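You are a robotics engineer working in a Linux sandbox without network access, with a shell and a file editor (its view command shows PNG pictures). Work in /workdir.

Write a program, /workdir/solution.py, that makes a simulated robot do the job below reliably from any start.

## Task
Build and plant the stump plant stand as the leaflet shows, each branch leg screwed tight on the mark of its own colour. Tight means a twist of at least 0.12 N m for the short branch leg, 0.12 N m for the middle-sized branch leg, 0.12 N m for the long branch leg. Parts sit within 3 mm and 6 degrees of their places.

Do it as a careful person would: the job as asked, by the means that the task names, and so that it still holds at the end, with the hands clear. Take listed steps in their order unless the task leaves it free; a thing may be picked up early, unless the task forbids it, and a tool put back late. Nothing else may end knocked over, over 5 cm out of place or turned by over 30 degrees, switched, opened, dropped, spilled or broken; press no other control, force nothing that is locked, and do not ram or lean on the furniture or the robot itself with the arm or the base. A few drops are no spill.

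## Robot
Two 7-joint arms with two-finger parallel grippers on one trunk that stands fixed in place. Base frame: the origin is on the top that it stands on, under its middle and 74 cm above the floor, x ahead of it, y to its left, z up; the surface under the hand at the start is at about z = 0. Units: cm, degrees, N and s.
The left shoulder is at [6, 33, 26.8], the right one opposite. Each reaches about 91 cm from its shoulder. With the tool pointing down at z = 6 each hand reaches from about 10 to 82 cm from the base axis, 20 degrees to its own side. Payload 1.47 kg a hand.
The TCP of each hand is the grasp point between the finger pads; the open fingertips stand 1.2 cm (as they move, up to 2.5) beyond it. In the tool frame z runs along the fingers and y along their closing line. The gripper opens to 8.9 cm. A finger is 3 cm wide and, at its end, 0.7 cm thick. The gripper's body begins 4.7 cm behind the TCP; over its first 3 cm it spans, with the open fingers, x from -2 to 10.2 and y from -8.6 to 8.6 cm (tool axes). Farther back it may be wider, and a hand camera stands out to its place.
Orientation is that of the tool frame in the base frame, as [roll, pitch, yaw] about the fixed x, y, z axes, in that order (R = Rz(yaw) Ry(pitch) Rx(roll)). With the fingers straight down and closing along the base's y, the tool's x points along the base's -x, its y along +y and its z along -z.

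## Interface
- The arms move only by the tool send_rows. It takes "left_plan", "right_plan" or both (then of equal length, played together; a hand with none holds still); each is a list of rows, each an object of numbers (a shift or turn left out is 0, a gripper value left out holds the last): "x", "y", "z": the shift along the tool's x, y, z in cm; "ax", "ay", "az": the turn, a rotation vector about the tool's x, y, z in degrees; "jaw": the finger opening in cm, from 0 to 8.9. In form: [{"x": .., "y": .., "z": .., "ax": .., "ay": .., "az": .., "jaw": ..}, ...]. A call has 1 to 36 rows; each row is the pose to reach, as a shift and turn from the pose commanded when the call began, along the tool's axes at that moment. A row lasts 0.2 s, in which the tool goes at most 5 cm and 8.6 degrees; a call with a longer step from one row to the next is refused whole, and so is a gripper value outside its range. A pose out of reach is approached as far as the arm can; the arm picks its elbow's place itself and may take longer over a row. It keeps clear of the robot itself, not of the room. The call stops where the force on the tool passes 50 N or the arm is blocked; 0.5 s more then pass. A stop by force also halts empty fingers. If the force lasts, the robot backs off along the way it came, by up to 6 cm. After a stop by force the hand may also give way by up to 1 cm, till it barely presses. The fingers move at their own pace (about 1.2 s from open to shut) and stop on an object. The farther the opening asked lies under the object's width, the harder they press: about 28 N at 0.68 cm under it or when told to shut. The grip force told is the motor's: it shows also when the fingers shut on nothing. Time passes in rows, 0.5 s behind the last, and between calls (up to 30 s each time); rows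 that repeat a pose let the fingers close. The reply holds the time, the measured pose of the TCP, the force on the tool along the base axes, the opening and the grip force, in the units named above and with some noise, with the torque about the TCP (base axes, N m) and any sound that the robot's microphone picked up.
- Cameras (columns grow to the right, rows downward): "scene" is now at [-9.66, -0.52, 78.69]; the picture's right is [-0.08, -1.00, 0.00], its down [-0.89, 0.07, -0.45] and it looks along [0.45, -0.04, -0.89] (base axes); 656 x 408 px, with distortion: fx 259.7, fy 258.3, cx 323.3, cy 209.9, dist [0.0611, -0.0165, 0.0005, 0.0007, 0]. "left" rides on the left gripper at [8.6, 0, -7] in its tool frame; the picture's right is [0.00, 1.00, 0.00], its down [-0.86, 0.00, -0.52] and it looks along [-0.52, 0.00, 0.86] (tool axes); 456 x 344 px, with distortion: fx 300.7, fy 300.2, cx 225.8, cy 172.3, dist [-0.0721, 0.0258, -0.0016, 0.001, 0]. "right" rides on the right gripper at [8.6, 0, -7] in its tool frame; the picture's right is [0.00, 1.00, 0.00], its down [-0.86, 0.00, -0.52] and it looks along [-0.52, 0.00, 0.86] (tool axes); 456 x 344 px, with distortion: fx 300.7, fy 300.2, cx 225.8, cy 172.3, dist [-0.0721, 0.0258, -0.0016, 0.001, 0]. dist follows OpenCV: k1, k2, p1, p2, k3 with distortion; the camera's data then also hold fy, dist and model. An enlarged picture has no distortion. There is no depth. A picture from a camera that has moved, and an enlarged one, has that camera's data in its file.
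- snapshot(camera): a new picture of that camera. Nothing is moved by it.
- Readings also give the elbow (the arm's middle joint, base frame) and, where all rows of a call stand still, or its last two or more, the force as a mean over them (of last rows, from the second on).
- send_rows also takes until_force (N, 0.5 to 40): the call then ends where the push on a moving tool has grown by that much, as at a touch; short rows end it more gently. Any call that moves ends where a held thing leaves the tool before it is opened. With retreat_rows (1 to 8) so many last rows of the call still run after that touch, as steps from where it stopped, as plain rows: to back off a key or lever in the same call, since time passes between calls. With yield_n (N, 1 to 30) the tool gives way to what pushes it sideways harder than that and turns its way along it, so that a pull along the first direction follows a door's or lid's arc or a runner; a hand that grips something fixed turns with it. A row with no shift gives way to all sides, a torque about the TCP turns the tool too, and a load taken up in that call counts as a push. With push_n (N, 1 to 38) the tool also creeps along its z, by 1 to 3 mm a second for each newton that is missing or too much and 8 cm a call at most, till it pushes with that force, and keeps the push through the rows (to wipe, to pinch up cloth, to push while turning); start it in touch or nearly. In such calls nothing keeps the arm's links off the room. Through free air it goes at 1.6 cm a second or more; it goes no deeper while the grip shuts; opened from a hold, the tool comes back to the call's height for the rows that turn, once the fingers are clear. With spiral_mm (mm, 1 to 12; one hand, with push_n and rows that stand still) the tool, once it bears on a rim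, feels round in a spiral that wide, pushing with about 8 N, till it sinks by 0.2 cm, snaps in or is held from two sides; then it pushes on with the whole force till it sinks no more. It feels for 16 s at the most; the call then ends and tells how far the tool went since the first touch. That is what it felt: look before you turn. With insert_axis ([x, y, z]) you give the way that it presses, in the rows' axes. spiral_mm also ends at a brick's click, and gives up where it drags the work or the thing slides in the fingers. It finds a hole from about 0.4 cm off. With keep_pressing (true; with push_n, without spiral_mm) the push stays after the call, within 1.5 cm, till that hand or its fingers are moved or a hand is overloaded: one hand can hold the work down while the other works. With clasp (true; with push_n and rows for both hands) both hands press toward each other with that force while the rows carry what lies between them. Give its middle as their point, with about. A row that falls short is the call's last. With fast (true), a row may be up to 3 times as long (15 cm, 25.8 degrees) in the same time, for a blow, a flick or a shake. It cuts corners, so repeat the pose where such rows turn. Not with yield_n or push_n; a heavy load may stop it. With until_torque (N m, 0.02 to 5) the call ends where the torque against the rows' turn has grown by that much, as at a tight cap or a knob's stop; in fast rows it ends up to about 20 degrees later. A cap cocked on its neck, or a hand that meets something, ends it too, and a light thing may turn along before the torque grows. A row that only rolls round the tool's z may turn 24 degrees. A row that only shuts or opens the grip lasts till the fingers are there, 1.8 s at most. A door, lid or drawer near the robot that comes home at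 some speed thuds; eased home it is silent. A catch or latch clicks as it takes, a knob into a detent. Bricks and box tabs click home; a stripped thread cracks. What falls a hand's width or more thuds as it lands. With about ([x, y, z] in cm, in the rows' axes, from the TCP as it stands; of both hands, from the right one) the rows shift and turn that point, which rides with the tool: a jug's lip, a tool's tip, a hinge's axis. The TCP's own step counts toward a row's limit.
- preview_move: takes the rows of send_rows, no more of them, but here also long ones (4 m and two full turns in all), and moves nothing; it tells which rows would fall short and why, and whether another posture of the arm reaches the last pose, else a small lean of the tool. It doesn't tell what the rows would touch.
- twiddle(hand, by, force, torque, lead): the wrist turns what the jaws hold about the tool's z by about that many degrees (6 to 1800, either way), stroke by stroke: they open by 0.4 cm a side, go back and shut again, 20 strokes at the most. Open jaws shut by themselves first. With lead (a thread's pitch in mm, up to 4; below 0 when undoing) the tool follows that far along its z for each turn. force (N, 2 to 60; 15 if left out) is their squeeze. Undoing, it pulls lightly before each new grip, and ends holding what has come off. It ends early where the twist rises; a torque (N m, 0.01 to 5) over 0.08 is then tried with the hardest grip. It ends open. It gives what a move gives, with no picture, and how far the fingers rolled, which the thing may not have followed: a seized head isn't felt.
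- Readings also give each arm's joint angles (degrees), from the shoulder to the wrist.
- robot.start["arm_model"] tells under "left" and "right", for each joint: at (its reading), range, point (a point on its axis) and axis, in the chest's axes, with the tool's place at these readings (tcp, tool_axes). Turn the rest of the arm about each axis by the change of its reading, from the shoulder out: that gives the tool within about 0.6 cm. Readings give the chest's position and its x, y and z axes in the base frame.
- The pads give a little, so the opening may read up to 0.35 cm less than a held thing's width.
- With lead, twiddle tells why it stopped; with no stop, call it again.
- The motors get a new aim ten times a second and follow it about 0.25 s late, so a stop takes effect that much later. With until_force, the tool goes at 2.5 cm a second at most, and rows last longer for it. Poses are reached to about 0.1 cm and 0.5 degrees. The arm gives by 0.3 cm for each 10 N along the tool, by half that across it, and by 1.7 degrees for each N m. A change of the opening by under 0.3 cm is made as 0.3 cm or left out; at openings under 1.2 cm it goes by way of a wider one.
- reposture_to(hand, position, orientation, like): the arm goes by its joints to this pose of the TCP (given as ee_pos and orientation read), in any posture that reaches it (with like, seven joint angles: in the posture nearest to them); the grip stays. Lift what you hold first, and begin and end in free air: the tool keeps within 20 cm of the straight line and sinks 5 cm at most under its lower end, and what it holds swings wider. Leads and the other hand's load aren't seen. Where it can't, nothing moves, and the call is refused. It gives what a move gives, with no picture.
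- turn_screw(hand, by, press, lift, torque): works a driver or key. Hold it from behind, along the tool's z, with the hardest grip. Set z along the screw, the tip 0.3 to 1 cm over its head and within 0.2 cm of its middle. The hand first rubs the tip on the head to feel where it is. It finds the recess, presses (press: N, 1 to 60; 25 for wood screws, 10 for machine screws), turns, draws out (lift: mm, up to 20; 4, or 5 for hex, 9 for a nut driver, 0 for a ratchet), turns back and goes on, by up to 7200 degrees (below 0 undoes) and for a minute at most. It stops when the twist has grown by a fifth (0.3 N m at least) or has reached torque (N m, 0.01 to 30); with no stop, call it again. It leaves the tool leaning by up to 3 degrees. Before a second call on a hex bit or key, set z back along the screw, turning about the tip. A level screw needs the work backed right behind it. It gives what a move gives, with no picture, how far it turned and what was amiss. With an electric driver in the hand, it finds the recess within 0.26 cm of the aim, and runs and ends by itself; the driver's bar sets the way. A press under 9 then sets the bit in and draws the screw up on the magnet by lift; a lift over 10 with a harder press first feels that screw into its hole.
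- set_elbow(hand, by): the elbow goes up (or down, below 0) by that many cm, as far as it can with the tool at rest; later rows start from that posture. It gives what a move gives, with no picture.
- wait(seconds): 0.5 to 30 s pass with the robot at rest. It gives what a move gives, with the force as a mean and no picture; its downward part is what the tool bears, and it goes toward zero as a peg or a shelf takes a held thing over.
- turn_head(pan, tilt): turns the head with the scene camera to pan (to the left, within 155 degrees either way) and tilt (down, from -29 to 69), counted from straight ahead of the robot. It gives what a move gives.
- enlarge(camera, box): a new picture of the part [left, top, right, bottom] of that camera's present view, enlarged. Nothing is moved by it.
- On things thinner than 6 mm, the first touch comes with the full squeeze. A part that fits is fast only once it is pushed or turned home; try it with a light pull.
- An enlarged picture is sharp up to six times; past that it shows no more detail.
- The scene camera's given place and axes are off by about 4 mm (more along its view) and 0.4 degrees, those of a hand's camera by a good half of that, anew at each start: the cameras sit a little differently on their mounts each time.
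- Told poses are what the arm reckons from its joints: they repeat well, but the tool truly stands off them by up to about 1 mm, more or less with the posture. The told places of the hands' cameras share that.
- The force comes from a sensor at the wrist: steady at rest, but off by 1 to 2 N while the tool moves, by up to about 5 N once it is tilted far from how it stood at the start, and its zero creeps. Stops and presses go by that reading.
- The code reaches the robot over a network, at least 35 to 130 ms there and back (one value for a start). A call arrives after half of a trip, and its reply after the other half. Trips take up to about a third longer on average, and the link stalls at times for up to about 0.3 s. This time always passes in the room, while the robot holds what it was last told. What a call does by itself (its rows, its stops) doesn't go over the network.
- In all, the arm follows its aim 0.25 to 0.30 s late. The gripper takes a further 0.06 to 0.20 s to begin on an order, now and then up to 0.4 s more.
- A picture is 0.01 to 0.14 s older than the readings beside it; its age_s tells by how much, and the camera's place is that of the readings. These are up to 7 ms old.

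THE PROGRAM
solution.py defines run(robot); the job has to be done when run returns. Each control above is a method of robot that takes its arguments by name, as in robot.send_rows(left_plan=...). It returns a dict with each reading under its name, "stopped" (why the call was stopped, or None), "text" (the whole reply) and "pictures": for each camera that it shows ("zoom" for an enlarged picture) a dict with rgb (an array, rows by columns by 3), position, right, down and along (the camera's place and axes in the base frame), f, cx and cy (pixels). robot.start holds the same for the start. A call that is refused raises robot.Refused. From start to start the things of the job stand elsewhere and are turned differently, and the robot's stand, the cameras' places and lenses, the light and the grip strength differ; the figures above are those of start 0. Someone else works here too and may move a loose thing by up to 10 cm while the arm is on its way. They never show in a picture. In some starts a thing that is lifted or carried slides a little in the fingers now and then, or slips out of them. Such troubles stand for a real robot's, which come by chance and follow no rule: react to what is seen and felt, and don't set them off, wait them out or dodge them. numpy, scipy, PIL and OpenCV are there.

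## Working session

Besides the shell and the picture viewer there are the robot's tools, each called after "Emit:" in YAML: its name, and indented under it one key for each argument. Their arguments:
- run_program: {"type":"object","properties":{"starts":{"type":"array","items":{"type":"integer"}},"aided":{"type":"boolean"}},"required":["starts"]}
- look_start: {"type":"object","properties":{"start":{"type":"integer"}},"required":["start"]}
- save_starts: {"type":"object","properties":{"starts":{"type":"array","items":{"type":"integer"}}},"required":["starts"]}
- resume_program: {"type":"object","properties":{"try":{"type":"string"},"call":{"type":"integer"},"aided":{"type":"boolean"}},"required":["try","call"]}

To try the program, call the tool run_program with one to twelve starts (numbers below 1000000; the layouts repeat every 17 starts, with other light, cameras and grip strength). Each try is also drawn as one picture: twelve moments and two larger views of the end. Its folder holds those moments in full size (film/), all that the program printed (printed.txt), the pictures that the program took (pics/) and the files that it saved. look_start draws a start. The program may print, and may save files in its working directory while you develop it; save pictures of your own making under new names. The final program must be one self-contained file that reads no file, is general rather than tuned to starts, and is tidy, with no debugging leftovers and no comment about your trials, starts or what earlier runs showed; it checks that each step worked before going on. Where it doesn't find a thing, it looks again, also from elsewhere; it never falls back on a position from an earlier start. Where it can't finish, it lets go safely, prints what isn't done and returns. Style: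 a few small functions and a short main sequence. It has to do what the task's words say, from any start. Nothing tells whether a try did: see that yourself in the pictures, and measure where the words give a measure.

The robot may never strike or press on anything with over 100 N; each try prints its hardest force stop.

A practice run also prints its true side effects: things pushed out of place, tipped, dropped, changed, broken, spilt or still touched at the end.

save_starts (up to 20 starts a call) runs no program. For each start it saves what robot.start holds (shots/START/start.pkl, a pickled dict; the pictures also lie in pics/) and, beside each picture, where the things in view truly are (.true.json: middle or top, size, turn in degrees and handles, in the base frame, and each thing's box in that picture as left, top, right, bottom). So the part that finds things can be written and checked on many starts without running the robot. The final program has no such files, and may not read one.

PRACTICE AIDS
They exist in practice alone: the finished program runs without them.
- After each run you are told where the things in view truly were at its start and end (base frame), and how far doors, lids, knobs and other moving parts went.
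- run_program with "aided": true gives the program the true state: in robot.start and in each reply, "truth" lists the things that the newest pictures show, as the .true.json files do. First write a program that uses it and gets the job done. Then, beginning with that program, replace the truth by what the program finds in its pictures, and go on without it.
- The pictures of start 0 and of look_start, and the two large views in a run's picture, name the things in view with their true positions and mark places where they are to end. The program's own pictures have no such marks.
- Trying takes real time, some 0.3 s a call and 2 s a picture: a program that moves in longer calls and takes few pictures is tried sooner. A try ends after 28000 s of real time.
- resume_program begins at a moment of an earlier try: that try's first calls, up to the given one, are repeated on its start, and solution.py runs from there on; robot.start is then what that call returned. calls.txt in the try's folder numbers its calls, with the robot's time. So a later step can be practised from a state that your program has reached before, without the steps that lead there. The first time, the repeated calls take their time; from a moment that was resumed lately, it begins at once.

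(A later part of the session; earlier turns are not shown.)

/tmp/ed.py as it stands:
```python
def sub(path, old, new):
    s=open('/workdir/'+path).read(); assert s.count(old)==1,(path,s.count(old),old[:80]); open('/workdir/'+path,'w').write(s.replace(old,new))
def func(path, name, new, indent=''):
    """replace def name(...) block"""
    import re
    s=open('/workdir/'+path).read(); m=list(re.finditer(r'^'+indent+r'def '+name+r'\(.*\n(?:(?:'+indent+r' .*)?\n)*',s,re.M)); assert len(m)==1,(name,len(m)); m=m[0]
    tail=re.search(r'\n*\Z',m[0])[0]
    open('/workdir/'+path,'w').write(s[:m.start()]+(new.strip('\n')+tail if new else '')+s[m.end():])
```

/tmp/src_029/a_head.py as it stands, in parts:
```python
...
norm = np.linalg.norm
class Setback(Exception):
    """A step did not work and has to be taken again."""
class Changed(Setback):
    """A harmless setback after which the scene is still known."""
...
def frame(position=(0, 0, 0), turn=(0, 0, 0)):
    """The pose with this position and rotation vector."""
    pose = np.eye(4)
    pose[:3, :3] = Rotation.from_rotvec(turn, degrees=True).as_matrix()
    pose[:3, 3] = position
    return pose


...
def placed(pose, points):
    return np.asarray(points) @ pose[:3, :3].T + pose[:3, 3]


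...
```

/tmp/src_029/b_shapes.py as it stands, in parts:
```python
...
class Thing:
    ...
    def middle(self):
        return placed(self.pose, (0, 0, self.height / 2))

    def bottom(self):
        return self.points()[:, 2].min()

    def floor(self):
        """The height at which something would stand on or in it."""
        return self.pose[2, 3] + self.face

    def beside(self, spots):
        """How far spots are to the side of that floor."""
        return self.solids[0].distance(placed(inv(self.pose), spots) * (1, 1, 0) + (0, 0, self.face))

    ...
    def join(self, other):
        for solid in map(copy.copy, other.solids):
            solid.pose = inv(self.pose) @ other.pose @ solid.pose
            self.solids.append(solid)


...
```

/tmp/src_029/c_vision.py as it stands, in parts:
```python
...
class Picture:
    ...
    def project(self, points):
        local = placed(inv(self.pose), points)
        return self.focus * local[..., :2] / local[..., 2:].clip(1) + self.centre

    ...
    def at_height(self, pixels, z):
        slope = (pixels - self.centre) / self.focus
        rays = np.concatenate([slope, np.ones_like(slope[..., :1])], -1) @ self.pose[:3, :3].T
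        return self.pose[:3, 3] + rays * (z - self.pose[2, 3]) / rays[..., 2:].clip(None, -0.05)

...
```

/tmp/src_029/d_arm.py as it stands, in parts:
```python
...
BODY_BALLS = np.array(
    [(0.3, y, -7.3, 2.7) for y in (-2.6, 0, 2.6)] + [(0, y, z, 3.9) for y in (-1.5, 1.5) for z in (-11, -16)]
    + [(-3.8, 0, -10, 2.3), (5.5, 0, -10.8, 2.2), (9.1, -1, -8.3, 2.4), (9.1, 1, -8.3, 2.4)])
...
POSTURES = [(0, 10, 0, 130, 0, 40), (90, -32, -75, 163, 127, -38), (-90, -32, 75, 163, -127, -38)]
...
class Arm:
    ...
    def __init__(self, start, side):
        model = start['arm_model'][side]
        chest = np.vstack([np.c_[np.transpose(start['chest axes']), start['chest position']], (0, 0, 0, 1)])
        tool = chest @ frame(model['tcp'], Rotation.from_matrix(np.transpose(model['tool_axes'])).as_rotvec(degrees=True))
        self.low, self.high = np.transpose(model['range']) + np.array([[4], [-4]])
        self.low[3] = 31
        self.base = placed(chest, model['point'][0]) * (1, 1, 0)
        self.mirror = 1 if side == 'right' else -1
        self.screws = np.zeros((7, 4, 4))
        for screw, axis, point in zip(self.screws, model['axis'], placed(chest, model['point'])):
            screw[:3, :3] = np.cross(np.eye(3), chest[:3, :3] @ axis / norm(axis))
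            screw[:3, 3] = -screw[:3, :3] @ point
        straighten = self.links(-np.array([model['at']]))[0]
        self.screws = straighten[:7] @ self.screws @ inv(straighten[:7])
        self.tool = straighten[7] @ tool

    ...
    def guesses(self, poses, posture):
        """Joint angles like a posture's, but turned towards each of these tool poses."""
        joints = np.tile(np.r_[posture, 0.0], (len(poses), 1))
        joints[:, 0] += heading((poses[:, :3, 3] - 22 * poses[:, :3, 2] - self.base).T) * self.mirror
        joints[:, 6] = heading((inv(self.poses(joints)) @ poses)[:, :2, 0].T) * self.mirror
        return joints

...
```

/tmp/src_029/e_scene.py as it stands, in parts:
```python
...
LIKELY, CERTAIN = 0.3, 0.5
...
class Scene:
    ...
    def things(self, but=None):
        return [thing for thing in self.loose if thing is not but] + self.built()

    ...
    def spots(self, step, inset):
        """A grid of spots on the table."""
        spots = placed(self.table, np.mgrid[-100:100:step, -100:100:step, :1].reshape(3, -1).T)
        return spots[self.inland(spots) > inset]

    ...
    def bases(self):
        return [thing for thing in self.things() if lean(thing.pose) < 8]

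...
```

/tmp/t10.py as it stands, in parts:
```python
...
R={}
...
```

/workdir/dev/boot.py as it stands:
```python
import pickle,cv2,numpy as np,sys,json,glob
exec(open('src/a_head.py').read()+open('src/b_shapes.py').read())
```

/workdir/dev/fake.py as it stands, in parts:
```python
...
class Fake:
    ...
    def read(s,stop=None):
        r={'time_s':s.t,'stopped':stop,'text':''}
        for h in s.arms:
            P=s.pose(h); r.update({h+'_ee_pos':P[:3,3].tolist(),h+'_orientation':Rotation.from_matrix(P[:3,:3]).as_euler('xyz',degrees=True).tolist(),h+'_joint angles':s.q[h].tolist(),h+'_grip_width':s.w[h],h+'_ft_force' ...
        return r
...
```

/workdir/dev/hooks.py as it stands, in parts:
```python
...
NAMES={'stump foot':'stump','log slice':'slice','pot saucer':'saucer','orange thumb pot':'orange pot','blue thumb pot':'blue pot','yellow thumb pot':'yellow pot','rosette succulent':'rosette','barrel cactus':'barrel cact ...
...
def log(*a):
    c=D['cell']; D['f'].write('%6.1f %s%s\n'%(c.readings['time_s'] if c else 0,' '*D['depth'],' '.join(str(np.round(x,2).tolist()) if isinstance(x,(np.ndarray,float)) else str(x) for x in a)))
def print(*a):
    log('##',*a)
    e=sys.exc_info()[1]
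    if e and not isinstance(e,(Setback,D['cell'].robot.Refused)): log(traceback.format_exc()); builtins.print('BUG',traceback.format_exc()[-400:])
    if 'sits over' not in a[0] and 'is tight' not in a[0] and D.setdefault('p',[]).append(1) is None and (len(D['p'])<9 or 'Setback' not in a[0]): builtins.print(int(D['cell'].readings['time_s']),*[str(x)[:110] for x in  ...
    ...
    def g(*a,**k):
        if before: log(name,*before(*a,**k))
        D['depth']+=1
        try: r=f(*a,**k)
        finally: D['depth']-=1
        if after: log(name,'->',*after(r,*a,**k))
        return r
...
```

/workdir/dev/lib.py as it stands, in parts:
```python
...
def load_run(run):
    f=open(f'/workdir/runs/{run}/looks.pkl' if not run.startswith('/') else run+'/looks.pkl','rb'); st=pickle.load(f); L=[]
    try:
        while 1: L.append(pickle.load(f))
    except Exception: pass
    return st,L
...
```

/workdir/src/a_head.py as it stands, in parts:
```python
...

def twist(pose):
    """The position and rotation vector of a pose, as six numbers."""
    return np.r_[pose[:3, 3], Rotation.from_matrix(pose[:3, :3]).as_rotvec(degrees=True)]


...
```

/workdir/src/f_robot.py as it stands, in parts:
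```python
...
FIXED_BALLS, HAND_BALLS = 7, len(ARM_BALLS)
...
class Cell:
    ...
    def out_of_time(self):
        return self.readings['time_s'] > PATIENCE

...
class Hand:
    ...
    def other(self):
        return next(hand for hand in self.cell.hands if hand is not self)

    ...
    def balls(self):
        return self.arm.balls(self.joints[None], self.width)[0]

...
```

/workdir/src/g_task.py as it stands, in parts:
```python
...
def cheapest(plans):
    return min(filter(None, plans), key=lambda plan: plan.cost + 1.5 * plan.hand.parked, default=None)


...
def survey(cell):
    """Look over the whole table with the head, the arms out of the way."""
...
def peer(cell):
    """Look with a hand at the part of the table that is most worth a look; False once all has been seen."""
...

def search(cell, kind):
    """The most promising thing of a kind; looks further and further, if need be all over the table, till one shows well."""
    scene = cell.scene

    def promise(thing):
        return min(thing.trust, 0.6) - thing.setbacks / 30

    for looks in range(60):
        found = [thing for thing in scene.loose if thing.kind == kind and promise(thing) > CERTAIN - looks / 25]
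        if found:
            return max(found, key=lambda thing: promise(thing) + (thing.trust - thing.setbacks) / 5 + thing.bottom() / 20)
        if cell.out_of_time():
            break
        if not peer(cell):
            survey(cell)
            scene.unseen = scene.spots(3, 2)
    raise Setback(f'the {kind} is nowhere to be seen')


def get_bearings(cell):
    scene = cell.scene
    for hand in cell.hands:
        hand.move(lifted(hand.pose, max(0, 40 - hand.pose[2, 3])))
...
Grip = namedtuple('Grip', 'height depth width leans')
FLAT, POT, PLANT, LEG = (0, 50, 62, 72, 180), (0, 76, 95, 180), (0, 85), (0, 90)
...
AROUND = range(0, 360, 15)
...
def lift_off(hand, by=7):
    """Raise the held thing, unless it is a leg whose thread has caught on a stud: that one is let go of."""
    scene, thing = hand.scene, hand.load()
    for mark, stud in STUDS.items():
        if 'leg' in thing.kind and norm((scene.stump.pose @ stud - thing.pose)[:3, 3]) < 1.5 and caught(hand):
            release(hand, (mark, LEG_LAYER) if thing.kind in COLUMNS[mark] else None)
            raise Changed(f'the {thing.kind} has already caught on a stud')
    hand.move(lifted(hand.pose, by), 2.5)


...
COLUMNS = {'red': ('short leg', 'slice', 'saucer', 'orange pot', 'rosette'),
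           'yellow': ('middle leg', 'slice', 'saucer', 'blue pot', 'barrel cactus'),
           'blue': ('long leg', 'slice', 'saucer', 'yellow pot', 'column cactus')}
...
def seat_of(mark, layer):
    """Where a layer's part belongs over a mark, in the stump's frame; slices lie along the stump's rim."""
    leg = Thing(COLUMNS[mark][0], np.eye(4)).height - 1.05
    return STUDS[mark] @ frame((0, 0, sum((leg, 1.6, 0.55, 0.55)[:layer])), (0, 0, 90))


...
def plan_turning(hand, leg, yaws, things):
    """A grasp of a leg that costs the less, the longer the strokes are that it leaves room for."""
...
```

```bash
cd /workdir && cat > /tmp/t73.py <<'E'
exec(open('/workdir/dev/lib.py').read())
import re
rows=[]
for d in sorted(glob.glob('/workdir/runs/026_*')+glob.glob('/workdir/runs/028_*')):
    st,L=load_run(d.split('/')[-1]); log=open(d+'/log.txt').read().split('\n')
    for a,b in zip(L,L[1:]):
        if a['by']=='mount' and b['by']=='mount' and any(a['held']) and not any(b['held']):
            new=[k for k in b['mounted'] if k not in a['mounted']]
            if not new or new[0][1]<2: continue
            mark,l=new[0]; g=(b['stump']@seat_of(mark,l))[:3,3]
            def find(r,l):
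                c=[t for t in r['readings'].get('truth') or [] if NAMES.get(t['name'])==COLUMNS[mark][l] and norm(np.array(t['centre'][:2])-g[:2])<1 and t['centre'][2]>7]
                return np.array(c[0]['centre'][:2]) if c else None
            p,ref=find(b,l),find(b,1)
            if ref is None: ref=find(a,1)
            if p is None or ref is None: continue
            side=b['camera']; R=Rotation.from_euler('xyz',b['readings'][side+'_orientation'],degrees=True).as_matrix()
            i=[k for k,x in enumerate(log) if ' look %d '%b['k'] in x][0]
            seat=[x for x in log[i:i+3] if ' seat ' in x]; seen=eval(re.search(r'trust \S+ (\[.*?\])',seat[0])[1]) if seat else [np.nan]*3
            sk=[x for x in log[i-6:i] if 'sink ->' in x]; off=eval(re.search(r'(\[.*?\])',sk[-1])[1]) if sk else [np.nan]*3
            G=(b['stump']@seat_of(mark,l))[:3,:3]
            rows.append([l,mark=='blue',*(R.T@np.r_[p-ref,0])[:2],*(R.T@G@np.r_[seen[:2],0])[:2],*(R.T@np.r_[off[:2],0])[:2],int(d.split('start')[1]),side=='left'])
rows=np.array(rows,float)
for l in (2,3,4):
    r=rows[rows[:,0]==l]; print(l,len(r),'true mean',r[:,2:4].mean(0).round(3),'sd',r[:,2:4].std(0).round(3),'| seen mean',np.nanmean(r[:,4:6],0).round(3),'sd',np.nanstd(r[:,4:6],0).round(3),'| seen-true sd',np.nanstd(r[:,4:6]-r[:,2:4],0).round(3),'| hand off',np.nanmean(r[:,6:8],0).round(3),np.nanstd(r[:,6:8],0).round(3),'| true-hand sd',np.nanstd(r[:,2:4]-r[:,6:8],0).round(3))
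np.save('/tmp/rows.npy',rows)
r=rows[rows[:,0]==3]
for s in np.unique(r[:,8])[:14]: print(int(s),' '.join('%s(%.2f %.2f|%.2f %.2f)'%('RL'[int(x[9])],*x[2:6]) for x in r[r[:,8]==s]))
E
python3 /tmp/t73.py
```

```text
2 36 true mean [ 0.012 -0.002] sd [0.055 0.07 ] | seen mean [-0.003 -0.013] sd [0.087 0.042] | seen-true sd [0.085 0.059] | hand off [-0.003 -0.011] [0.032 0.029] | true-hand sd [0.068 0.077]
3 43 true mean [-0.025 -0.008] sd [0.11  0.081] | seen mean [0.049 0.003] sd [0.111 0.072] | seen-true sd [0.104 0.068] | hand off [ 0.003 -0.002] [0.034 0.032] | true-hand sd [0.099 0.083]
4 36 true mean [ 0.048 -0.026] sd [0.108 0.096] | seen mean [ 0.02  -0.007] sd [0.109 0.073] | seen-true sd [0.132 0.089] | hand off [0.005 0.009] [0.037 0.03 ] | true-hand sd [0.1   0.088]
34 R(-0.20 0.10|-0.03 0.03) R(0.00 0.00|0.06 -0.08) R(0.00 0.00|0.14 0.07)
35 R(0.02 -0.22|0.13 -0.10) R(0.13 -0.06|0.11 -0.09) R(0.13 -0.06|0.07 -0.03)
36 R(-0.08 0.06|-0.00 0.09) R(-0.08 0.12|0.44 0.07) R(-0.06 -0.08|-0.10 0.02) R(-0.09 0.04|0.08 -0.01)
37 R(-0.14 0.03|-0.06 0.08) R(-0.05 -0.09|0.04 0.11) R(-0.10 -0.03|-0.05 0.04)
38 R(0.00 0.00|0.08 0.03) L(-0.14 0.04|-0.12 -0.00) L(0.10 0.03|0.16 0.07) L(0.00 0.00|-0.02 -0.03)
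39 R(0.00 0.00|0.07 0.01) R(0.00 0.00|0.00 0.04) R(-0.06 0.08|0.06 0.04)
40 R(-0.10 -0.03|-0.01 -0.02) R(0.03 0.14|0.09 0.02) R(0.14 0.04|0.13 0.01)
41 R(-0.07 0.07|0.04 0.02) R(-0.12 -0.08|-0.11 0.07) R(-0.13 -0.04|0.01 -0.01)
43 R(-0.08 -0.06|0.22 -0.02) R(-0.06 -0.08|0.05 0.03) R(-0.10 -0.01|-0.04 -0.09) R(0.00 0.00|0.00 -0.09)
46 R(-0.19 0.12|0.01 0.20) R(0.02 -0.14|0.02 -0.17) R(0.19 -0.07|0.18 -0.01) R(0.30 0.10|0.32 0.07) R(0.16 0.12|0.15 0.09) L(-0.12 -0.07|0.06 -0.07)
47 R(-0.10 -0.03|-0.06 -0.07) R(-0.09 0.05|-0.11 0.02) R(-0.08 0.12|-0.05 0.04)
48 R(0.16 -0.12|0.17 -0.15) R(0.02 -0.14|-0.03 -0.08) R(-0.21 -0.08|-0.03 -0.04) R(-0.04 -0.09|0.05 -0.02)
```

```bash
cd /workdir && cat > /tmp/t74.py <<'E'
exec(open('/workdir/dev/lib.py').read())
import re,collections
A=collections.defaultdict(list)
for d in sorted(glob.glob('/workdir/runs/026_*')+glob.glob('/workdir/runs/028_*')+glob.glob('/workdir/runs/021_*')):
    st,L=load_run(d.split('/')[-1]); R=None; by=None
    for x in open(d+'/log.txt'):
        m=re.search(r' look (\d+) (left|right)',x)
        if m:
            r=L[int(m[1])]; R=Rotation.from_euler('xyz',r['readings'][m[2]+'_orientation'],degrees=True).as_matrix(); by=r['by']+('H' if any(r['held']) else ''); continue
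        m=re.search(r'err (\[.*?\]) lean (\d+)/',x)
        if not m or R is None or R[2,2]>-.98 or int(m[2])>5: continue
        e=np.array(eval(m[1])); 
        if norm(e)>.7: continue
        v=[*(R.T@(e*(1,1,0)))[:2],e[2]]
        if 'scrutinise' in x: k='pick '+re.search(r'-> (\D+) ',x)[1].split()[-1]
        elif ' seat ' in x and by=='mount': k='seat '+x.split()[3]
        elif 'locate_stand' in x and by.startswith('mount'): k='stand '+by
        elif 'close_on' in x: k='held '+(r['held'][0] or r['held'][1])[0].split()[-1]
        else: continue
        A[k].append(v)
for k in sorted(A): v=np.array(A[k]); print('%-16s'%k,len(v),'mean',v.mean(0).round(3),'sd',v.std(0).round(3))
E
python3 /tmp/t74.py; sed -n 1,59p src/b_shapes.py
```

```text
# ---------------------------------------------------------------- the things

SIDES = 32


class Solid:
    """A surface lofted through rings (z, half size, colour up to the next ring), from the foot round to the top."""

    def __init__(self, rings, at=(0, 0), square=False, roll=0):
        angle = np.arange(SIDES) * 2 * np.pi / SIDES
        unit = np.c_[np.cos(angle), np.sin(angle)]
        unit = unit / np.abs(unit).max(1, keepdims=True) if square else unit * 1.003
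        coarse = np.array([np.r_[np.broadcast_to(size, 2), z] for z, size, _ in rings], float)
        step = max(0.5, np.ptp(coarse[:, 2]) / 12)
        cuts = np.ceil(np.abs(np.diff(coarse[:, 2])) / step).clip(1).astype(int)
        fine = np.vstack([np.linspace(a, b, n, endpoint=False) for a, b, n in zip(coarse, coarse[1:], cuts)]
                         + [coarse[-1]])
        self.pose = frame((*at, 0), (roll, 0, 0))
        self.band = np.repeat(np.arange(len(cuts)), cuts)
        self.colours = [colour for _, _, colour in rings[:-1]]
        self.points = np.dstack([fine[:, None, :2] * unit, np.tile(fine[:, 2:], SIDES)])
        rising = np.diff(fine[:, 2]) > 0
        self.floors, self.ceilings = fine[:-1, 2][rising], fine[1:, 2][rising]
        self.halves = np.maximum(fine[:-1, :2], fine[1:, :2])[rising]
        self.corners = self.halves.min(1) * (not square)

    def distance(self, points):
        """How far points in its own frame are from a stack of rounded slabs that encloses it."""
        out = np.abs(points[:, None, :2]) - self.halves + self.corners[:, None]
        side = norm(out.clip(0), axis=2) + out.max(2).clip(None, 0) - self.corners
        over = np.maximum(self.floors - points[:, 2:], points[:, 2:] - self.ceilings)
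        return (np.hypot(side.clip(0), over.clip(0)) + np.maximum(side, over).clip(None, 0)).min(1)


def leg_shape(length, colour):
    return [Solid([(0, 0, colour), (0, 1.15, colour), (0.6, 1.15, colour), (0.6, 1.1, 'bark'),
                   (length, 1.1, 'bark'), (length, 0.48, 'yellow'), (length + 0.85, 0.48, 'yellow'),
                   (length + 1.05, 0.3, 'yellow'), (length + 1.05, 0, None)])]


def pot_shape(colour):
    return [Solid([(0, 0, colour), (0, 1.65, colour), (3.05, 2.1, colour), (3.05, 2.4, colour), (4.1, 2.4, colour),
                   (4.1, 2.05, colour), (0.55, 1.4, 'rough'), (0.55, 0, None)])]


def plant_shape(colour, outline):
    return [Solid([(0, 0, 'soil'), (0, 1.3, 'soil'), (3.1, 1.83, 'grit')] + [(z, r, colour) for z, r in outline])]


MARKS = {'red': -90, 'yellow': 30, 'blue': 150}
STUDS = {colour: spin(angle) @ frame((5, 0, 5)) for colour, angle in MARKS.items()}
STUMP = [Solid([(0, 8.2, 'rough'), (2, 7.6, 'bark'), (5, 7.15, 'bark'), (5, 6.8, 'wood'), (5, 0, None)])]
STUMP += [Solid([(0, 2, 'rough'), (1.2, 1.9, 'rough'), (3, 0, None)], placed(spin(angle), (8, 0, 0))[:2])
          for angle in range(0, 360, 60)]
STUMP += [Solid([(5.01, 1.4, colour), (5.01, 0.3, 'yellow'), (5.8, 0.3, 'yellow'), (5.8, 0, None)], stud[:2, 3])
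          for colour, stud in STUDS.items()]
STRIP_HEIGHT = 1.2
STRIP = [Solid([(0, (8.5, 2.5), 'plank'), (STRIP_HEIGHT, (8.5, 2.5), 'plank'), (STRIP_HEIGHT, 0, None)], square=True)]Traceback (most recent call last):
  File "/tmp/t74.py", line 18, in <module>
    elif 'close_on' in x: k='held '+(r['held'][0] or r['held'][1])[0].split()[-1]
                                    ~~~~~~~~~~~~~~~~~~~~~~~~~~~~~~^^^
TypeError: 'NoneType' object is not subscriptable
```

```bash
cd /workdir && sed -i "s/elif 'close_on' in x:/elif 'close_on' in x and any(r['held']):/" /tmp/t74.py && python3 /tmp/t74.py
```

```text
held cactus      48 mean [-0.033 -0.002  0.005] sd [0.072 0.053 0.036]
held leg         50 mean [ 0.003 -0.    -0.046] sd [0.067 0.04  0.035]
held pot         64 mean [ 0.005  0.007 -0.05 ] sd [0.102 0.046 0.075]
held rosette     24 mean [-0.033  0.011  0.015] sd [0.087 0.047 0.029]
held saucer      63 mean [-0.018 -0.008  0.02 ] sd [0.071 0.047 0.078]
held slice       66 mean [0.029 0.008 0.009] sd [0.074 0.042 0.036]
pick barrel      34 mean [-0.037 -0.009  0.   ] sd [0.071 0.052 0.002]
pick column      38 mean [-0.023  0.011  0.   ] sd [0.072 0.062 0.   ]
pick leg         99 mean [ 0.017 -0.017 -0.05 ] sd [0.118 0.061 0.002]
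pick pot         105 mean [ 0.017  0.007 -0.055] sd [0.086 0.069 0.059]
pick rosette     37 mean [-0.041 -0.018  0.001] sd [0.08  0.078 0.002]
pick saucer      105 mean [-0.029  0.006  0.006] sd [0.074 0.064 0.053]
pick slice       111 mean [ 0.022  0.001 -0.003] sd [0.074 0.062 0.033]
seat 0           72 mean [-0.014 -0.    -0.05 ] sd [0.065 0.063 0.   ]
seat 1           82 mean [0.025 0.019 0.05 ] sd [0.081 0.063 0.   ]
seat 2           73 mean [-0.018 -0.001  0.05 ] sd [0.075 0.054 0.   ]
seat 3           87 mean [0.034 0.002 0.05 ] sd [0.093 0.076 0.   ]
seat 4           72 mean [-0.027 -0.01   0.05 ] sd [0.1   0.076 0.   ]
stand mount      162 mean [-0.022 -0.005  0.   ] sd [0.098 0.097 0.   ]
stand mountH     387 mean [-0.019 -0.013  0.   ] sd [0.087 0.092 0.   ]
```

```bash
cd /workdir && dev/build.sh && cat src/c_colours.py src/c_vision.py; python3 - <<'E'
import ast,re,collections
s=open('/workdir/solution.py').read(); t=ast.parse(s)
words=collections.Counter(re.findall(r'\w+',s))
for n in ast.walk(t):
    names=[]
    if isinstance(n,(ast.FunctionDef,ast.ClassDef)): names=[n.name]
    if isinstance(n,ast.Name) and isinstance(n.ctx,ast.Store): names=[n.id]
    if isinstance(n,ast.Attribute) and isinstance(n.ctx,ast.Store): names=[n.attr]
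    if isinstance(n,ast.alias): names=[n.asname or n.name]
    for x in names:
        if words[x]<2: print('unused',x)
for f in ast.walk(t):
    if isinstance(f,ast.FunctionDef):
        st={n.id for n in ast.walk(f) if isinstance(n,ast.Name) and isinstance(n.ctx,ast.Store)}|{a.arg for a in f.args.args}; ld={n.id for n in ast.walk(f) if isinstance(n,ast.Name) and isinstance(n.ctx,ast.Load)}
        if st-ld-{'_','self'}: print('local',f.name,st-ld)
        if f.end_lineno-f.lineno>24: print('long',f.name,f.end_lineno-f.lineno)
for i,l in enumerate(s.split('\n')):
    if len(l)>120: print(i+1,len(l),l.strip()[:150])
E
```

```text
1965 solution.py

# The mean tone of each colour, in one or more shades, and the factors that whiten its spread.
COLOURS = [
    ('bark', (-0.79, 0.20, -0.12), (4.6, -5.9, 16.8, -13.9, 7.5, 18.5)),
    ('bark', (-0.42, 0.27, -0.07), (4.4, 0.9, 27.5, -7.1, 11.1, 15.1)),
    ('blue', (-0.42, 0.09, 0.33), (2.4, 8.4, 24.6, 2.1, 15.3, 6.6)),
    ('blue', (0.02, -0.31, 0.68), (6.6, 1.2, 24.5, 1.4, 32.9, 19.2)),
    ('blue', (-0.99, -0.44, 0.48), (4.8, -7.2, 23.5, -11.0, 11.1, 28.5)),
    ('blue', (-0.39, -0.19, 0.26), (4.4, -14.1, 21.2, -13.3, 9.7, 8.2)),
    ('green', (-0.36, -0.21, -0.41), (4.8, 13.9, 20.6, -12.6, -5.3, 8.4)),
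    ('grey', (-0.22, 0.10, 0.06), (4.0, 15.7, 40.1, -21.1, 8.7, 27.6)),
    ('grey', (-0.14, 0.08, 0.05), (4.2, 11.8, 25.4, -20.7, -4.2, 25.0)),
    ('grey', (0.49, 0.06, 0.12), (6.3, 8.2, 41.6, -15.3, 16.0, 33.7)),
    ('purple', (-0.27, 0.15, 0.29), (3.8, 17.7, 26.0, -3.4, -11.3, 15.4)),
    ('purple', (-0.75, 0.12, 0.17), (4.6, 15.0, 26.0, -10.0, -13.0, 14.0)),
    ('red', (-0.16, 0.93, 0.00), (5.7, 1.7, 8.6, -7.6, 2.2, 15.3)),
    ('red', (-0.70, 0.63, -0.17), (4.3, 6.1, 23.7, -5.8, 15.4, 15.1)),
    ('red', (-0.32, 0.45, -0.12), (5.1, -10.7, 9.8, -21.1, 2.1, 15.7)),
    ('soil', (-1.29, 0.09, -0.10), (5.3, 0.3, 20.2, -11.7, 0.8, 17.6)),
    ('soil', (-0.64, 0.18, 0.04), (5.5, 10.0, 26.0, -19.0, -6.0, 21.0)),
    ('table', (0.13, -0.03, 0.02), (5.4, 0.3, 37.1, -17.8, 7.7, 37.0)),
    ('table', (0.11, 0.04, 0.00), (5.9, 1.4, 55.4, -14.5, 4.9, 42.6)),
    ('table', (-0.40, -0.03, 0.00), (5.8, -7.4, 38.2, -10.3, 5.9, 40.6)),
    ('teal', (-0.42, -0.31, 0.02), (5.3, -2.3, 9.5, -26.7, 2.3, 19.4)),
    ('wood', (-0.15, 0.31, -0.24), (4.4, -7.5, 32.2, 1.9, 11.3, 23.7)),
    ('wood', (0.18, 0.27, -0.21), (5.7, 18.7, 32.6, 0.9, 15.4, 15.2)),
    ('yellow', (0.16, 0.20, -0.84), (5.3, 14.9, 34.9, -1.3, 1.3, 5.8)),
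    ('yellow', (-0.73, 0.31, -1.00), (4.3, 5.7, 28.9, -1.2, 3.0, 3.5)),
    ('yellow', (-0.24, 0.19, -0.49), (2.9, -9.9, 23.1, -3.7, 5.9, 4.4)),
]

# ---------------------------------------------------------------- pictures

class Picture:
    """An undistorted picture with its camera's pose and, for each pixel, the odds of each colour."""

    def __init__(self, data, mount=np.eye(4)):
        self.rgb = cv2.GaussianBlur(data['rgb'].astype(np.float32), (0, 0), 0.7)
        self.size = np.array(self.rgb.shape[1::-1])
        axes = Rotation.from_matrix(np.c_[data['right'], data['down'], data['along']])
        self.pose = frame(data['position'], axes.as_rotvec(degrees=True)) @ mount
        self.focus, self.centre = data['f'], np.array([data['cx'], data['cy']])
        self.depth = np.full(self.rgb.shape[:2], np.inf, np.float32)
        self.open = np.isinf(self.depth)
        self.odds = None

    def project(self, points):
        local = placed(inv(self.pose), points)
        return self.focus * local[..., :2] / local[..., 2:].clip(1) + self.centre

    def scale(self, points):
        """Pixels to the cm at these points."""
        return self.focus / placed(inv(self.pose), points)[..., 2].clip(1)

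    def error(self, point):
        """How far off a place that is measured in this picture may be: more from afar and at a flat angle."""
        sight = self.pose[:3, 3] - point
        return sight @ sight / max(sight[2], 1) / 80

    def at_height(self, pixels, z):
        slope = (pixels - self.centre) / self.focus
        rays = np.concatenate([slope, np.ones_like(slope[..., :1])], -1) @ self.pose[:3, :3].T
        return self.pose[:3, 3] + rays * (z - self.pose[2, 3]) / rays[..., 2:].clip(None, -0.05)

    def read(self, layer, pixels):
        """The values of a layer at these pixels, 0 outside the picture."""
        x, y = np.moveaxis(np.rint(pixels).astype(int), -1, 0)
        inside = (x >= 0) & (y >= 0) & (x < self.size[0]) & (y < self.size[1])
        return layer[y.clip(0, self.size[1] - 1), x.clip(0, self.size[0] - 1)] * inside

    def shown(self, thing):
        """The share of a thing that is in the picture with nothing known in front of it."""
        return np.mean(self.read(self.depth > self.focus / self.scale(thing.middle()), self.project(thing.points())))

    def hull(self, points):
        return cv2.convexHull(self.project(points).clip(-9000, 9000).astype(np.int32))

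    def area(self, points):
        """The mask of what the hull of these points covers."""
        return cv2.fillConvexPoly(np.zeros(self.open.shape, np.uint8), self.hull(points), 1)

    def hide(self, clusters):
        """Leave out what the hulls of these clusters of points cover, and note how far away they are."""
        depths = [placed(inv(self.pose), points)[:, 2].min() for points in clusters]
        for k in np.argsort(depths)[::-1]:
            if depths[k] > 1:
                cv2.fillConvexPoly(self.depth, self.hull(clusters[k]), depths[k])
        self.open = np.isinf(self.depth)

    def near(self, thing, margin):
        """The part of the picture that shows a thing and a margin round it, open but for what stands in front."""
        pixels, scale = self.project(thing.points()), self.scale(thing.middle())
        low = np.clip(pixels.min(0) - margin * scale - 8, 0, self.size - 2).astype(int)
        high = np.clip(pixels.max(0) + margin * scale + 8, low + 2, self.size).astype(int)
        box, part = np.s_[low[1]:high[1], low[0]:high[0]], copy.copy(self)
        part.rgb, part.depth, part.size, part.centre = self.rgb[box], self.depth[box], high - low, self.centre - low
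        part.open = part.depth > self.focus / scale
        part.odds = {colour: layer[box] for colour, layer in self.odds.items()}
        return part

    def sort_colours(self, table_colour):
        tone = tones(self.rgb, table_colour).reshape(-1, 3)
        odds = dict.fromkeys([colour for colour, _, _ in COLOURS], 0)
        for colour, mean, spread in COLOURS:
            whiten = np.zeros((3, 3), np.float32)
            whiten[np.tril_indices(3)] = spread
            off = (tone - np.float32(mean)) @ whiten
            odds[colour] += np.prod(whiten.diagonal()) * (1 + np.einsum('ij,ij->i', off, off) / 9) ** -6
        total = sum(odds.values()) + 1
        self.odds = {colour: (odds[colour] / total).reshape(self.open.shape) for colour in odds}
        self.odds['plank'] = self.odds['wood'] + 0.7 * self.odds['bark']
        self.odds['grit'] = self.odds['grey'] + 0.8 * self.odds['soil']


def stitch(whole, tiles, zoom):
    """A finer picture from a whole view and enlarged parts of it, each brought to the whole view's exposure."""
    rgb = cv2.resize(whole['rgb'], None, fx=zoom, fy=zoom)
    focus, centre = whole['f'] * zoom, (np.array([whole['cx'], whole['cy']]) + 0.5) * zoom - 0.5
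    for tile in tiles:
        ratio = focus / tile['f']
        warp = np.c_[np.eye(2) * ratio, centre - ratio * np.array([tile['cx'], tile['cy']])]
        fine = cv2.warpAffine(tile['rgb'], warp, rgb.shape[1::-1])
        inside = cv2.erode(fine.any(2).astype(np.uint8), np.ones((5, 5))) > 0
        rgb[inside] = (fine[inside] * (rgb[inside].mean(0) / fine[inside].mean(0))).clip(0, 255)
    return dict(whole, rgb=rgb, f=focus, cx=centre[0], cy=centre[1])


def tones(rgb, table_colour):
    """Brightness and two hues, as logarithms against the table's colour."""
    red, green, blue = np.moveaxis(np.log(rgb / np.float32(table_colour) + np.float32(0.1)), -1, 0)
    return np.stack([(red + green + blue) / 3, red - green, blue - green], -1)


def facing(points, picture):
    """Which faces of a loft are turned towards the camera."""
    onward = np.roll(points, -1, 1)
    normals = np.cross(onward[:-1] - points[1:], onward[1:] - points[:-1])
    return np.einsum('ijk,ijk->ij', normals, picture.pose[:3, 3] - points[:-1]) > 1e-9


def draw(things, picture):
    """Numbers each pixel by the band of the things that it should show; gives the bands' colours too."""
    colours, quads, numbers, heights = ['table'], [], [], []
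    for thing in things:
        for solid, points in zip(thing.solids, thing.lofts()):
            row, side = np.nonzero(facing(points, picture))
            corners = row[:, None] + [0, 0, 1, 1], (side[:, None] + [0, 1, 1, 0]) % SIDES
            quads.append(picture.project(points)[corners])
            heights.append(points[..., 2][corners].mean(1))
            numbers.append(solid.band[row] + len(colours))
            colours += solid.colours
    quads, numbers = np.rint(np.vstack(quads).clip(-9000, 9000) * 16).astype(np.int32), np.hstack(numbers).tolist()
    bands = np.zeros(picture.open.shape, np.uint16)
    for k in np.argsort(np.hstack(heights)):
        cv2.fillConvexPoly(bands, quads[k], numbers[k], shift=4)
    return bands, np.array(colours)


def spread_out(pixels, count):
    return pixels[np.random.default_rng(0).permutation(len(pixels))[:count]]


def match(thing, picture, reach):
    """Slides a thing up to reach to where the picture's colours agree best with it: its score and pose there."""
    middle, picture = thing.middle(), picture.near(thing, reach + 0.5)
    scale = picture.scale(middle)
    bands, colours = draw([thing], picture)
    left, top, width, height = cv2.boundingRect((bands > 0).astype(np.uint8))
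    if not set(colours[np.unique(bands)[1:]]) & set(picture.odds):
        return 0, thing.pose
    rim = int(0.5 * scale) + 1
    bands = np.pad(bands[top:top + height, left:left + width], rim)
    around = cv2.dilate(bands, np.ones((2 * rim + 1,) * 2)) * (bands == 0)
    steps = np.linspace(-reach, reach, 2 * int(np.clip(reach / 0.2, 4, 11)) + 1) * scale
    shifts = np.array(list(itertools.product(steps, steps)))
    agree, seen, spill, whole = 0, 0, 0, 0
    for colour in sorted(set(colours[np.unique(bands)[1:]]) & set(picture.odds)):
        inside, outside = (np.argwhere((colours == colour)[layer])[:, ::-1] + (left - rim, top - rim)
                           for layer in (bands, around))
        weight = np.sqrt(len(inside))
        spots = spread_out(inside, 60) + shifts[:, None]
        free = picture.read(picture.open, spots)
        agree = agree + weight * (picture.read(picture.odds[colour], spots) * free).mean(1)
        seen, whole = seen + weight * free.mean(1), whole + weight
        if len(outside):
            spots = spread_out(outside, 40) + shifts[:, None]
            spilt = picture.read(picture.odds[colour], spots) * picture.read(picture.open, spots)
            spill = spill + spilt.mean(1) * len(outside) / np.count_nonzero(around)
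    scores = agree / np.maximum(seen, 0.75 * whole) - 0.5 * spill
    best = np.argmax(scores - 0.01 * norm(shifts, axis=1) / scale)
    return scores[best], frame(picture.at_height(picture.project(middle) + shifts[best], middle[2]) - middle) @ thing.pose


def outline(thing, others, picture):
    """Points on the edges that a thing should show, the edges' normals in the picture, and the colours either side."""
    bands, colours = draw([thing, *others], picture)
    starts, ends, owners, first = [], [], [], 1
    for solid, points in zip(thing.solids, thing.lofts()):
        front, number = facing(points, picture), solid.band + first
        shown = np.pad(front * number[:, None], ((1, 1), (0, 0)))
        row, side = np.nonzero((shown[:-1] != shown[1:]) & (np.diff(np.r_[0, number, 0]) != 0)[:, None])
        starts.append(points[row, side])
        ends.append(points[row, (side + 1) % SIDES])
        owners.append(np.c_[shown[row, side], shown[row + 1, side]])
        row, side = np.nonzero(front != np.roll(front, 1, 1))
        starts.append(points[row, side])
        ends.append(points[row + 1, side])
        owners.append(np.c_[number[row], number[row]])
        first += len(solid.colours)
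    starts, ends, owners = np.vstack(starts), np.vstack(ends), np.vstack(owners)
    points = (starts + ends) / 2
    along = picture.project(ends) - picture.project(starts)
    length = norm(along, axis=1)
    normals = along[:, ::-1] * (1, -1) / length[:, None].clip(1e-6)
    probes = picture.project(points)[:, None] + np.array([-1.6, 1.6])[:, None] * normals[:, None]
    sides = picture.read(bands, probes)
    own = ((sides[:, :, None] == owners[:, None]) & (owners[:, None] > 0)).any((1, 2))
    keep = own & (sides[:, 0] != sides[:, 1]) & picture.read(picture.open, probes).all(1) & (length > 0.3)
    keep &= (colours[sides] != 'rough').all(1)
    return points[keep], normals[keep], colours[sides[keep]]


def edge_strengths(picture, pixels, normals, colours, offsets):
    """How much each place along each normal looks like the edge between the two colours."""
    lines = pixels[:, None] + offsets[:, None] * normals[:, None]
    strands = [(lines + side * normals[:, None, ::-1] * (1, -1)).astype(np.float32) for side in (-1.2, 0, 1.2)]

    def across(layer):
        return np.mean([cv2.remap(layer, strand, None, cv2.INTER_LINEAR, borderMode=cv2.BORDER_REPLICATE)
                        for strand in strands], 0)

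    shade = across(np.sqrt(picture.rgb))
    strength = norm(np.gradient(shade, offsets, axis=1), axis=2)
    change = np.zeros_like(strength)
    for colour in set(colours.flat) & set(picture.odds):
        odds = np.pad(across(picture.odds[colour]), ((0, 0), (4, 4)), 'edge')
        change += (odds[:, 8:] - odds[:, :-8]) * np.diff((colours == colour).astype(int))
    return strength * (0.5 + change.clip(-0.4, 1.5) * 0.7)


Fit = namedtuple('Fit', 'pose share mount')


def fit(thing, others, pictures, slack, axes=np.eye(4), reach=0.35):
    """Lays a thing's outline on the edges in the pictures.

    The slack holds how far it may be off along and about three axes through its middle and, with six more numbers,
    how far the camera may be off on its mount. The share is that of the outline which found an edge.
    """
    pivot = frame(thing.middle(), twist(axes)[3:])
    pictures = [picture.near(thing, 2 * reach) for picture in pictures]
    slack, moved = np.pad(np.array(slack, float), (0, 12 - len(slack))), np.zeros(12)

    def seeming(by, camera):
        return camera @ inv(camera @ frame(by[6:9], by[9:])) @ pivot @ frame(by[:3], by[3:6]) @ inv(pivot)

    for span in np.array([1, 0.5]) * reach * max(picture.scale(thing.middle()) for picture in pictures):
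        span, parts = np.clip(span, 3, 40), []
        offsets = np.arange(-np.ceil(span) - 2, np.ceil(span) + 2.1, 0.5)
        for picture in pictures:
            points, normals, colours = outline(thing.at(seeming(moved, picture.pose) @ thing.pose), others, picture)
            if len(points) > 11:
                pixels = picture.project(points)
                slopes = [((picture.project(placed(seeming(by, picture.pose), points)) - pixels) * normals).sum(1) * 100
                          for by in np.diag(slack) / 100]
                trust = np.where((colours == 'bark').any(1), 0.6, 1) * min(1, 100 / len(points))
                parts.append((np.transpose(slopes), trust, edge_strengths(picture, pixels, normals, colours, offsets)))
        if not parts:
            return Fit(thing.pose, 0, np.eye(4))
        step, share = snap(*map(np.concatenate, zip(*parts)), offsets, moved / slack.clip(1e-9))
        moved = moved + step * slack
    return Fit(pivot @ frame(moved[:3], moved[3:6]) @ inv(pivot) @ thing.pose, share, frame(moved[6:9], moved[9:]))


def snap(slopes, trust, strength, offsets, spent):
    """The step that draws outline points to the strongest edges near them, first widely and then closely."""
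    peaks = strength.clip(0, 1) * (strength >= np.maximum(np.roll(strength, 1, 1), np.roll(strength, -1, 1)))
    step = np.zeros_like(spent)
    for blur in np.geomspace(offsets[-1] - 2, 0.8, 8):
        votes = peaks * np.exp(-0.5 * ((offsets - (slopes @ step)[:, None]) / blur) ** 2)
        near = strength ** 2 * (np.abs(offsets - offsets[votes.argmax(1), None]) < 1.1) + 1e-9
        weighted = slopes.T * trust * votes.max(1).clip(0, 0.5)
        step = np.linalg.solve(weighted @ slopes + np.eye(len(step)), weighted @ (near @ offsets / near.sum(1)) - spent)
    return step, np.mean(votes.max(1) > 0.08)
unused run
long match 28
long outline 26
long fit 28
long fetch 29
long mount 27
long route 29
416 122 return scores[best], frame(picture.at_height(picture.project(middle) + shifts[best], middle[2]) - middle) @ thing.pose
519 121 (4, 5.2, -6, 56.1, 4.9), (4, 1.5, -6, 61, 4.7), (4, -2, -4.5, 66, 4.7), (4, -2.5, 0, 68, 4.6), (4, -2.5, 0, 73, 4.5),
576 122 tool = chest @ frame(model['tcp'], Rotation.from_matrix(np.transpose(model['tool_axes'])).as_rotvec(degrees=True))
644 131 LEANS = {'slice': [0, 90], 'saucer': [0, 180], 'rosette': [0, 80, 180], 'barrel cactus': [0, 80, 98], 'column cactus': [0, 80, 99],
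773 125 return placed(self.table, np.array(list(itertools.product((-1, 1), (-1, 1), (0, 1)))) * (*self.half - inset, height))
855 122 floors = np.max([np.zeros(len(spots))] + [base.floor() * (base.beside(spots) < 0.01) for base in self.bases()], 0)
1097 121 lowest = (balls[..., 2] - balls[..., 3])[:, FIXED_BALLS:HAND_BALLS + len(BODY_BALLS) if working else None].min(1)
1109 122 seeds = [self.arm.guesses(approaches[:, -1], posture) for posture in POSTURES] + [[self.joints] * len(approaches)]
1138 123 """A short chain of postures to a goal that stays well clear, and over the table with a load; else the clearest."""
1139 124 clearance = functools.partial(self.clearance, width=self.width, things=self.scene.things(), alone=self.other.parked)
1169 126 """Go to a near posture by the joints or, if that is refused, in halves and at last in rows; tells if it got there."""
1276 121 under = np.min([norm(scene.unseen - hand.arm.base, axis=1) for hand in cell.hands] + [norm(scene.unseen, axis=1)], 0)
1285 124 """The most promising thing of a kind; looks further and further, if need be all over the table, till one shows well."""
1294 122 return max(found, key=lambda thing: promise(thing) + (thing.trust - thing.setbacks) / 5 + thing.bottom() / 20)
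1364 122 'slice': Grip(1.1, 0.7, 5.8, FLAT), 'saucer': Grip(1.1, 0.6, 5.1, FLAT), 'orange pot': Grip(3.5, 1.1, 4.75, POT),
1872 121 plan = cheapest(plan_turning(hand, leg, yaws, things) for hand in cell.hands for yaws in np.reshape(AROUND, (4, -1)))
```

```bash
cd /workdir && cat > /tmp/e33.py <<'E'
exec(open('/tmp/ed.py').read())
G,F,E,D,V='src/g_task.py','src/f_robot.py','src/e_scene.py','src/d_arm.py','src/c_vision.py'
sub(G,"raise Changed(f'the {thing.kind} has already caught on a stud')","raise Setback(f'the {thing.kind} has already caught on a stud')")
sub(V,"""    return scores[best], frame(picture.at_height(picture.project(middle) + shifts[best], middle[2]) - middle) @ thing.pose""",
"""    spot = picture.at_height(picture.project(middle) + shifts[best], middle[2])
    return scores[best], frame(spot - middle) @ thing.pose""")
sub(D,"""    (4, 5.2, -6, 56.1, 4.9), (4, 1.5, -6, 61, 4.7), (4, -2, -4.5, 66, 4.7), (4, -2.5, 0, 68, 4.6), (4, -2.5, 0, 73, 4.5),
""","""    (4, 5.2, -6, 56.1, 4.9), (4, 1.5, -6, 61, 4.7), (4, -2, -4.5, 66, 4.7), (4, -2.5, 0, 68, 4.6),
    (4, -2.5, 0, 73, 4.5),
""")
sub(D,"""        chest = np.vstack([np.c_[np.transpose(start['chest axes']), start['chest position']], (0, 0, 0, 1)])
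        tool = chest @ frame(model['tcp'], Rotation.from_matrix(np.transpose(model['tool_axes'])).as_rotvec(degrees=True))
""","""        chest = frame_of_axes(start['chest position'], start['chest axes'])
        tool = chest @ frame_of_axes(model['tcp'], model['tool_axes'])
""")
sub('src/a_head.py','''def twist(pose):''','''def frame_of_axes(position, axes):
    """The pose with this position and these x, y and z axes."""
    return frame(position, Rotation.from_matrix(np.transpose(axes)).as_rotvec(degrees=True))


def twist(pose):''')
sub(V,"""        axes = Rotation.from_matrix(np.c_[data['right'], data['down'], data['along']])
        self.pose = frame(data['position'], axes.as_rotvec(degrees=True)) @ mount
""","""        self.pose = frame_of_axes(data['position'], [data['right'], data['down'], data['along']]) @ mount
""")
sub(E,"""LEANS = {'slice': [0, 90], 'saucer': [0, 180], 'rosette': [0, 80, 180], 'barrel cactus': [0, 80, 98], 'column cactus': [0, 80, 99],
""","""LEANS = {'slice': [0, 90], 'saucer': [0, 180],
         'rosette': [0, 80, 180], 'barrel cactus': [0, 80, 98], 'column cactus': [0, 80, 99],
""")
sub(E,"""        return placed(self.table, np.array(list(itertools.product((-1, 1), (-1, 1), (0, 1)))) * (*self.half - inset, height))""",
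"""        cube = np.array(list(itertools.product((-1, 1), (-1, 1), (0, 1))))
        return placed(self.table, cube * (*self.half - inset, height))""")
sub(E,"""        floors = np.max([np.zeros(len(spots))] + [base.floor() * (base.beside(spots) < 0.01) for base in self.bases()], 0)
""","""        raised = [base.floor() * (base.beside(spots) < 0.01) for base in self.bases()]
        floors = np.max([np.zeros(len(spots)), *raised], 0)
""")
sub(F,"""        lowest = (balls[..., 2] - balls[..., 3])[:, FIXED_BALLS:HAND_BALLS + len(BODY_BALLS) if working else None].min(1)
""","""        aloft = balls[:, FIXED_BALLS:HAND_BALLS + len(BODY_BALLS) if working else None]
        lowest = (aloft[..., 2] - aloft[..., 3]).min(1)
""")
sub(F,"""        seeds = [self.arm.guesses(approaches[:, -1], posture) for posture in POSTURES] + [[self.joints] * len(approaches)]
""","""        seeds = [self.arm.guesses(approaches[:, -1], posture) for posture in POSTURES]
        seeds.append([self.joints] * len(approaches))
""")
sub(F,'''"""A short chain of postures to a goal that stays well clear, and over the table with a load; else the clearest."""
        clearance = functools.partial(self.clearance, width=self.width, things=self.scene.things(), alone=self.other.parked)
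''','''"""A short chain of postures to a goal that stays well clear and keeps a load over the table, if it can."""
        clearance = functools.partial(self.clearance, width=self.width, things=self.scene.things(),
                                      alone=self.other.parked)
''')
sub(F,'''"""Go to a near posture by the joints or, if that is refused, in halves and at last in rows; tells if it got there."""''',
'''"""Go to a near posture by the joints or, if refused, in halves and at last in rows; tells if it got there."""''')
sub(G,"""    under = np.min([norm(scene.unseen - hand.arm.base, axis=1) for hand in cell.hands] + [norm(scene.unseen, axis=1)], 0)
""","""    under = norm(scene.unseen[:, None] - [(0, 0, 0), *(hand.arm.base for hand in cell.hands)], axis=2).min(1)
""")
func(G,'search','''
def search(cell, kind):
    """The most promising thing of a kind; looks further and further, all over the table, till one shows well."""
    scene = cell.scene

    def promise(thing):
        return min(thing.trust, 0.6) - thing.setbacks / 30

    def rank(thing):
        return promise(thing) + (thing.trust - thing.setbacks) / 5 + thing.bottom() / 20

    for looks in range(60):
        found = [thing for thing in scene.loose if thing.kind == kind and promise(thing) > CERTAIN - looks / 25]
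        if found:
            return max(found, key=rank)
        if cell.out_of_time():
            break
        if not peer(cell):
            survey(cell)
            scene.unseen = scene.spots(3, 2)
    raise Setback(f'the {kind} was not found')
''')
sub(G,"""         'slice': Grip(1.1, 0.7, 5.8, FLAT), 'saucer': Grip(1.1, 0.6, 5.1, FLAT), 'orange pot': Grip(3.5, 1.1, 4.75, POT),
         'blue pot': Grip(3.5, 1.1, 4.75, POT), 'yellow pot': Grip(3.5, 1.1, 4.75, POT),
""","""         'slice': Grip(1.1, 0.7, 5.8, FLAT), 'saucer': Grip(1.1, 0.6, 5.1, FLAT),
         **dict.fromkeys(('orange pot', 'blue pot', 'yellow pot'), Grip(3.5, 1.1, 4.75, POT)),
""")
sub(G,"""    plan = cheapest(plan_turning(hand, leg, yaws, things) for hand in cell.hands for yaws in np.reshape(AROUND, (4, -1)))
""","""    quarters = np.reshape(AROUND, (4, -1))
    plan = cheapest(plan_turning(hand, leg, yaws, things) for hand in cell.hands for yaws in quarters)
""")
E
python3 /tmp/e33.py && dev/build.sh dev && awk 'length>120' src/*.py | wc -l && (OMP_NUM_THREADS=1 timeout 500 python3 dev/fake.py 6 > /tmp/f2.txt 2>&1 & OMP_NUM_THREADS=1 timeout 500 python3 dev/fake.py 15 > /tmp/f10.txt 2>&1; wait; cat /tmp/f2.txt /tmp/f10.txt; grep "caught\|thread_on\|feel_for" /tmp/fake/6/log.txt)
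```

```text
2100 solution.py
0
== 6
819 The stand is built and planted.
real 90 cpu 89
hits [(473, 'reach')]
== 15
845 The stand is built and planted.
real 107 cpu 106
hits []
 114.4   caught -> True 8.98 [0.0, 0.0, -5.0]
 114.4  thread_on -> True [0.0, 0.0, 0.48] [0.0, 0.0, -5.0]
 267.2   caught -> True 10.58 [0.0, 0.0, -5.0]
 267.2  thread_on -> True [0.0, 0.0, 0.48] [0.0, 0.0, -5.0]
 363.8   caught -> True 12.98 [0.0, 0.0, -5.0]
 363.8  thread_on -> True [0.0, 0.0, 0.48] [0.0, 0.0, -5.0]
```

```bash
cd /workdir && awk '$1>=455 && $1<=490' /tmp/fake/6/log.txt | cut -c1-170
```

```text
 456.8   look 34 left call 305
 456.8  close_on -> seeming [-0.03, -0.0, 0.05] [-0.06, -0.26] err [0.0, -0.01, 0.0] lean 0/0 dyaw -0.1
 458.0 pick_up -> w 5.8
 458.0 mount left red 1
 458.0  route left 0 vias [77.0, 48.0, -0.0, 55.0, -0.0, 77.0, -12.0]
 462.4  look 35 left call 309
 462.4  load moved [0.0, 0.0, 0.0] [0.06, 0.11] w 5.8 err [4.06, -15.67, 15.05] lean 0/0 dyaw 19.9
 462.4  locate_stand -> True [25.97, -36.19, -89.08] err [-0.03, 0.01, 0.0] lean 0/0 dyaw -0.1
 469.6   touch_down -> 0.0 off [-0.0, 0.0] [0.0, 0.0, 0.0]
 470.8   bear_down -> 10.57 [0.0, 0.0, 0.0]
 470.8  sink -> True [-0.0, 0.0, 0.0] [0.0, 0.0, 0.0]
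 473.4  release -> slice 0.60 [21,-36] z8.1 tilt -0
 473.4  look 36 left call 317
 473.4  seat red 1 True trust 0.81 [0.0, 0.0, 0.1] err [4.07, -18.68, 8.05] lean 0/0 dyaw 20.0
 473.4 ## The slice sits over the red mark.
 473.4 pick_up slice 0.89 [36,-13] right cost 1.0 tilt -0 w 7.3
 473.4  route left 0 vias [30.0, -3.0, 0.0, 31.0, 0.0, 5.0, -11.0]
 477.8  route right 0 vias [33.0, -8.0, -0.0, 150.0, -0.0, 38.0, -69.0]
 483.6  look 37 right call 323
 483.6  scrutinise -> slice 0.91 [36,-13] err [-0.01, 0.01, 0.0] lean 0/0 dyaw -0.0 hole 0.99
```

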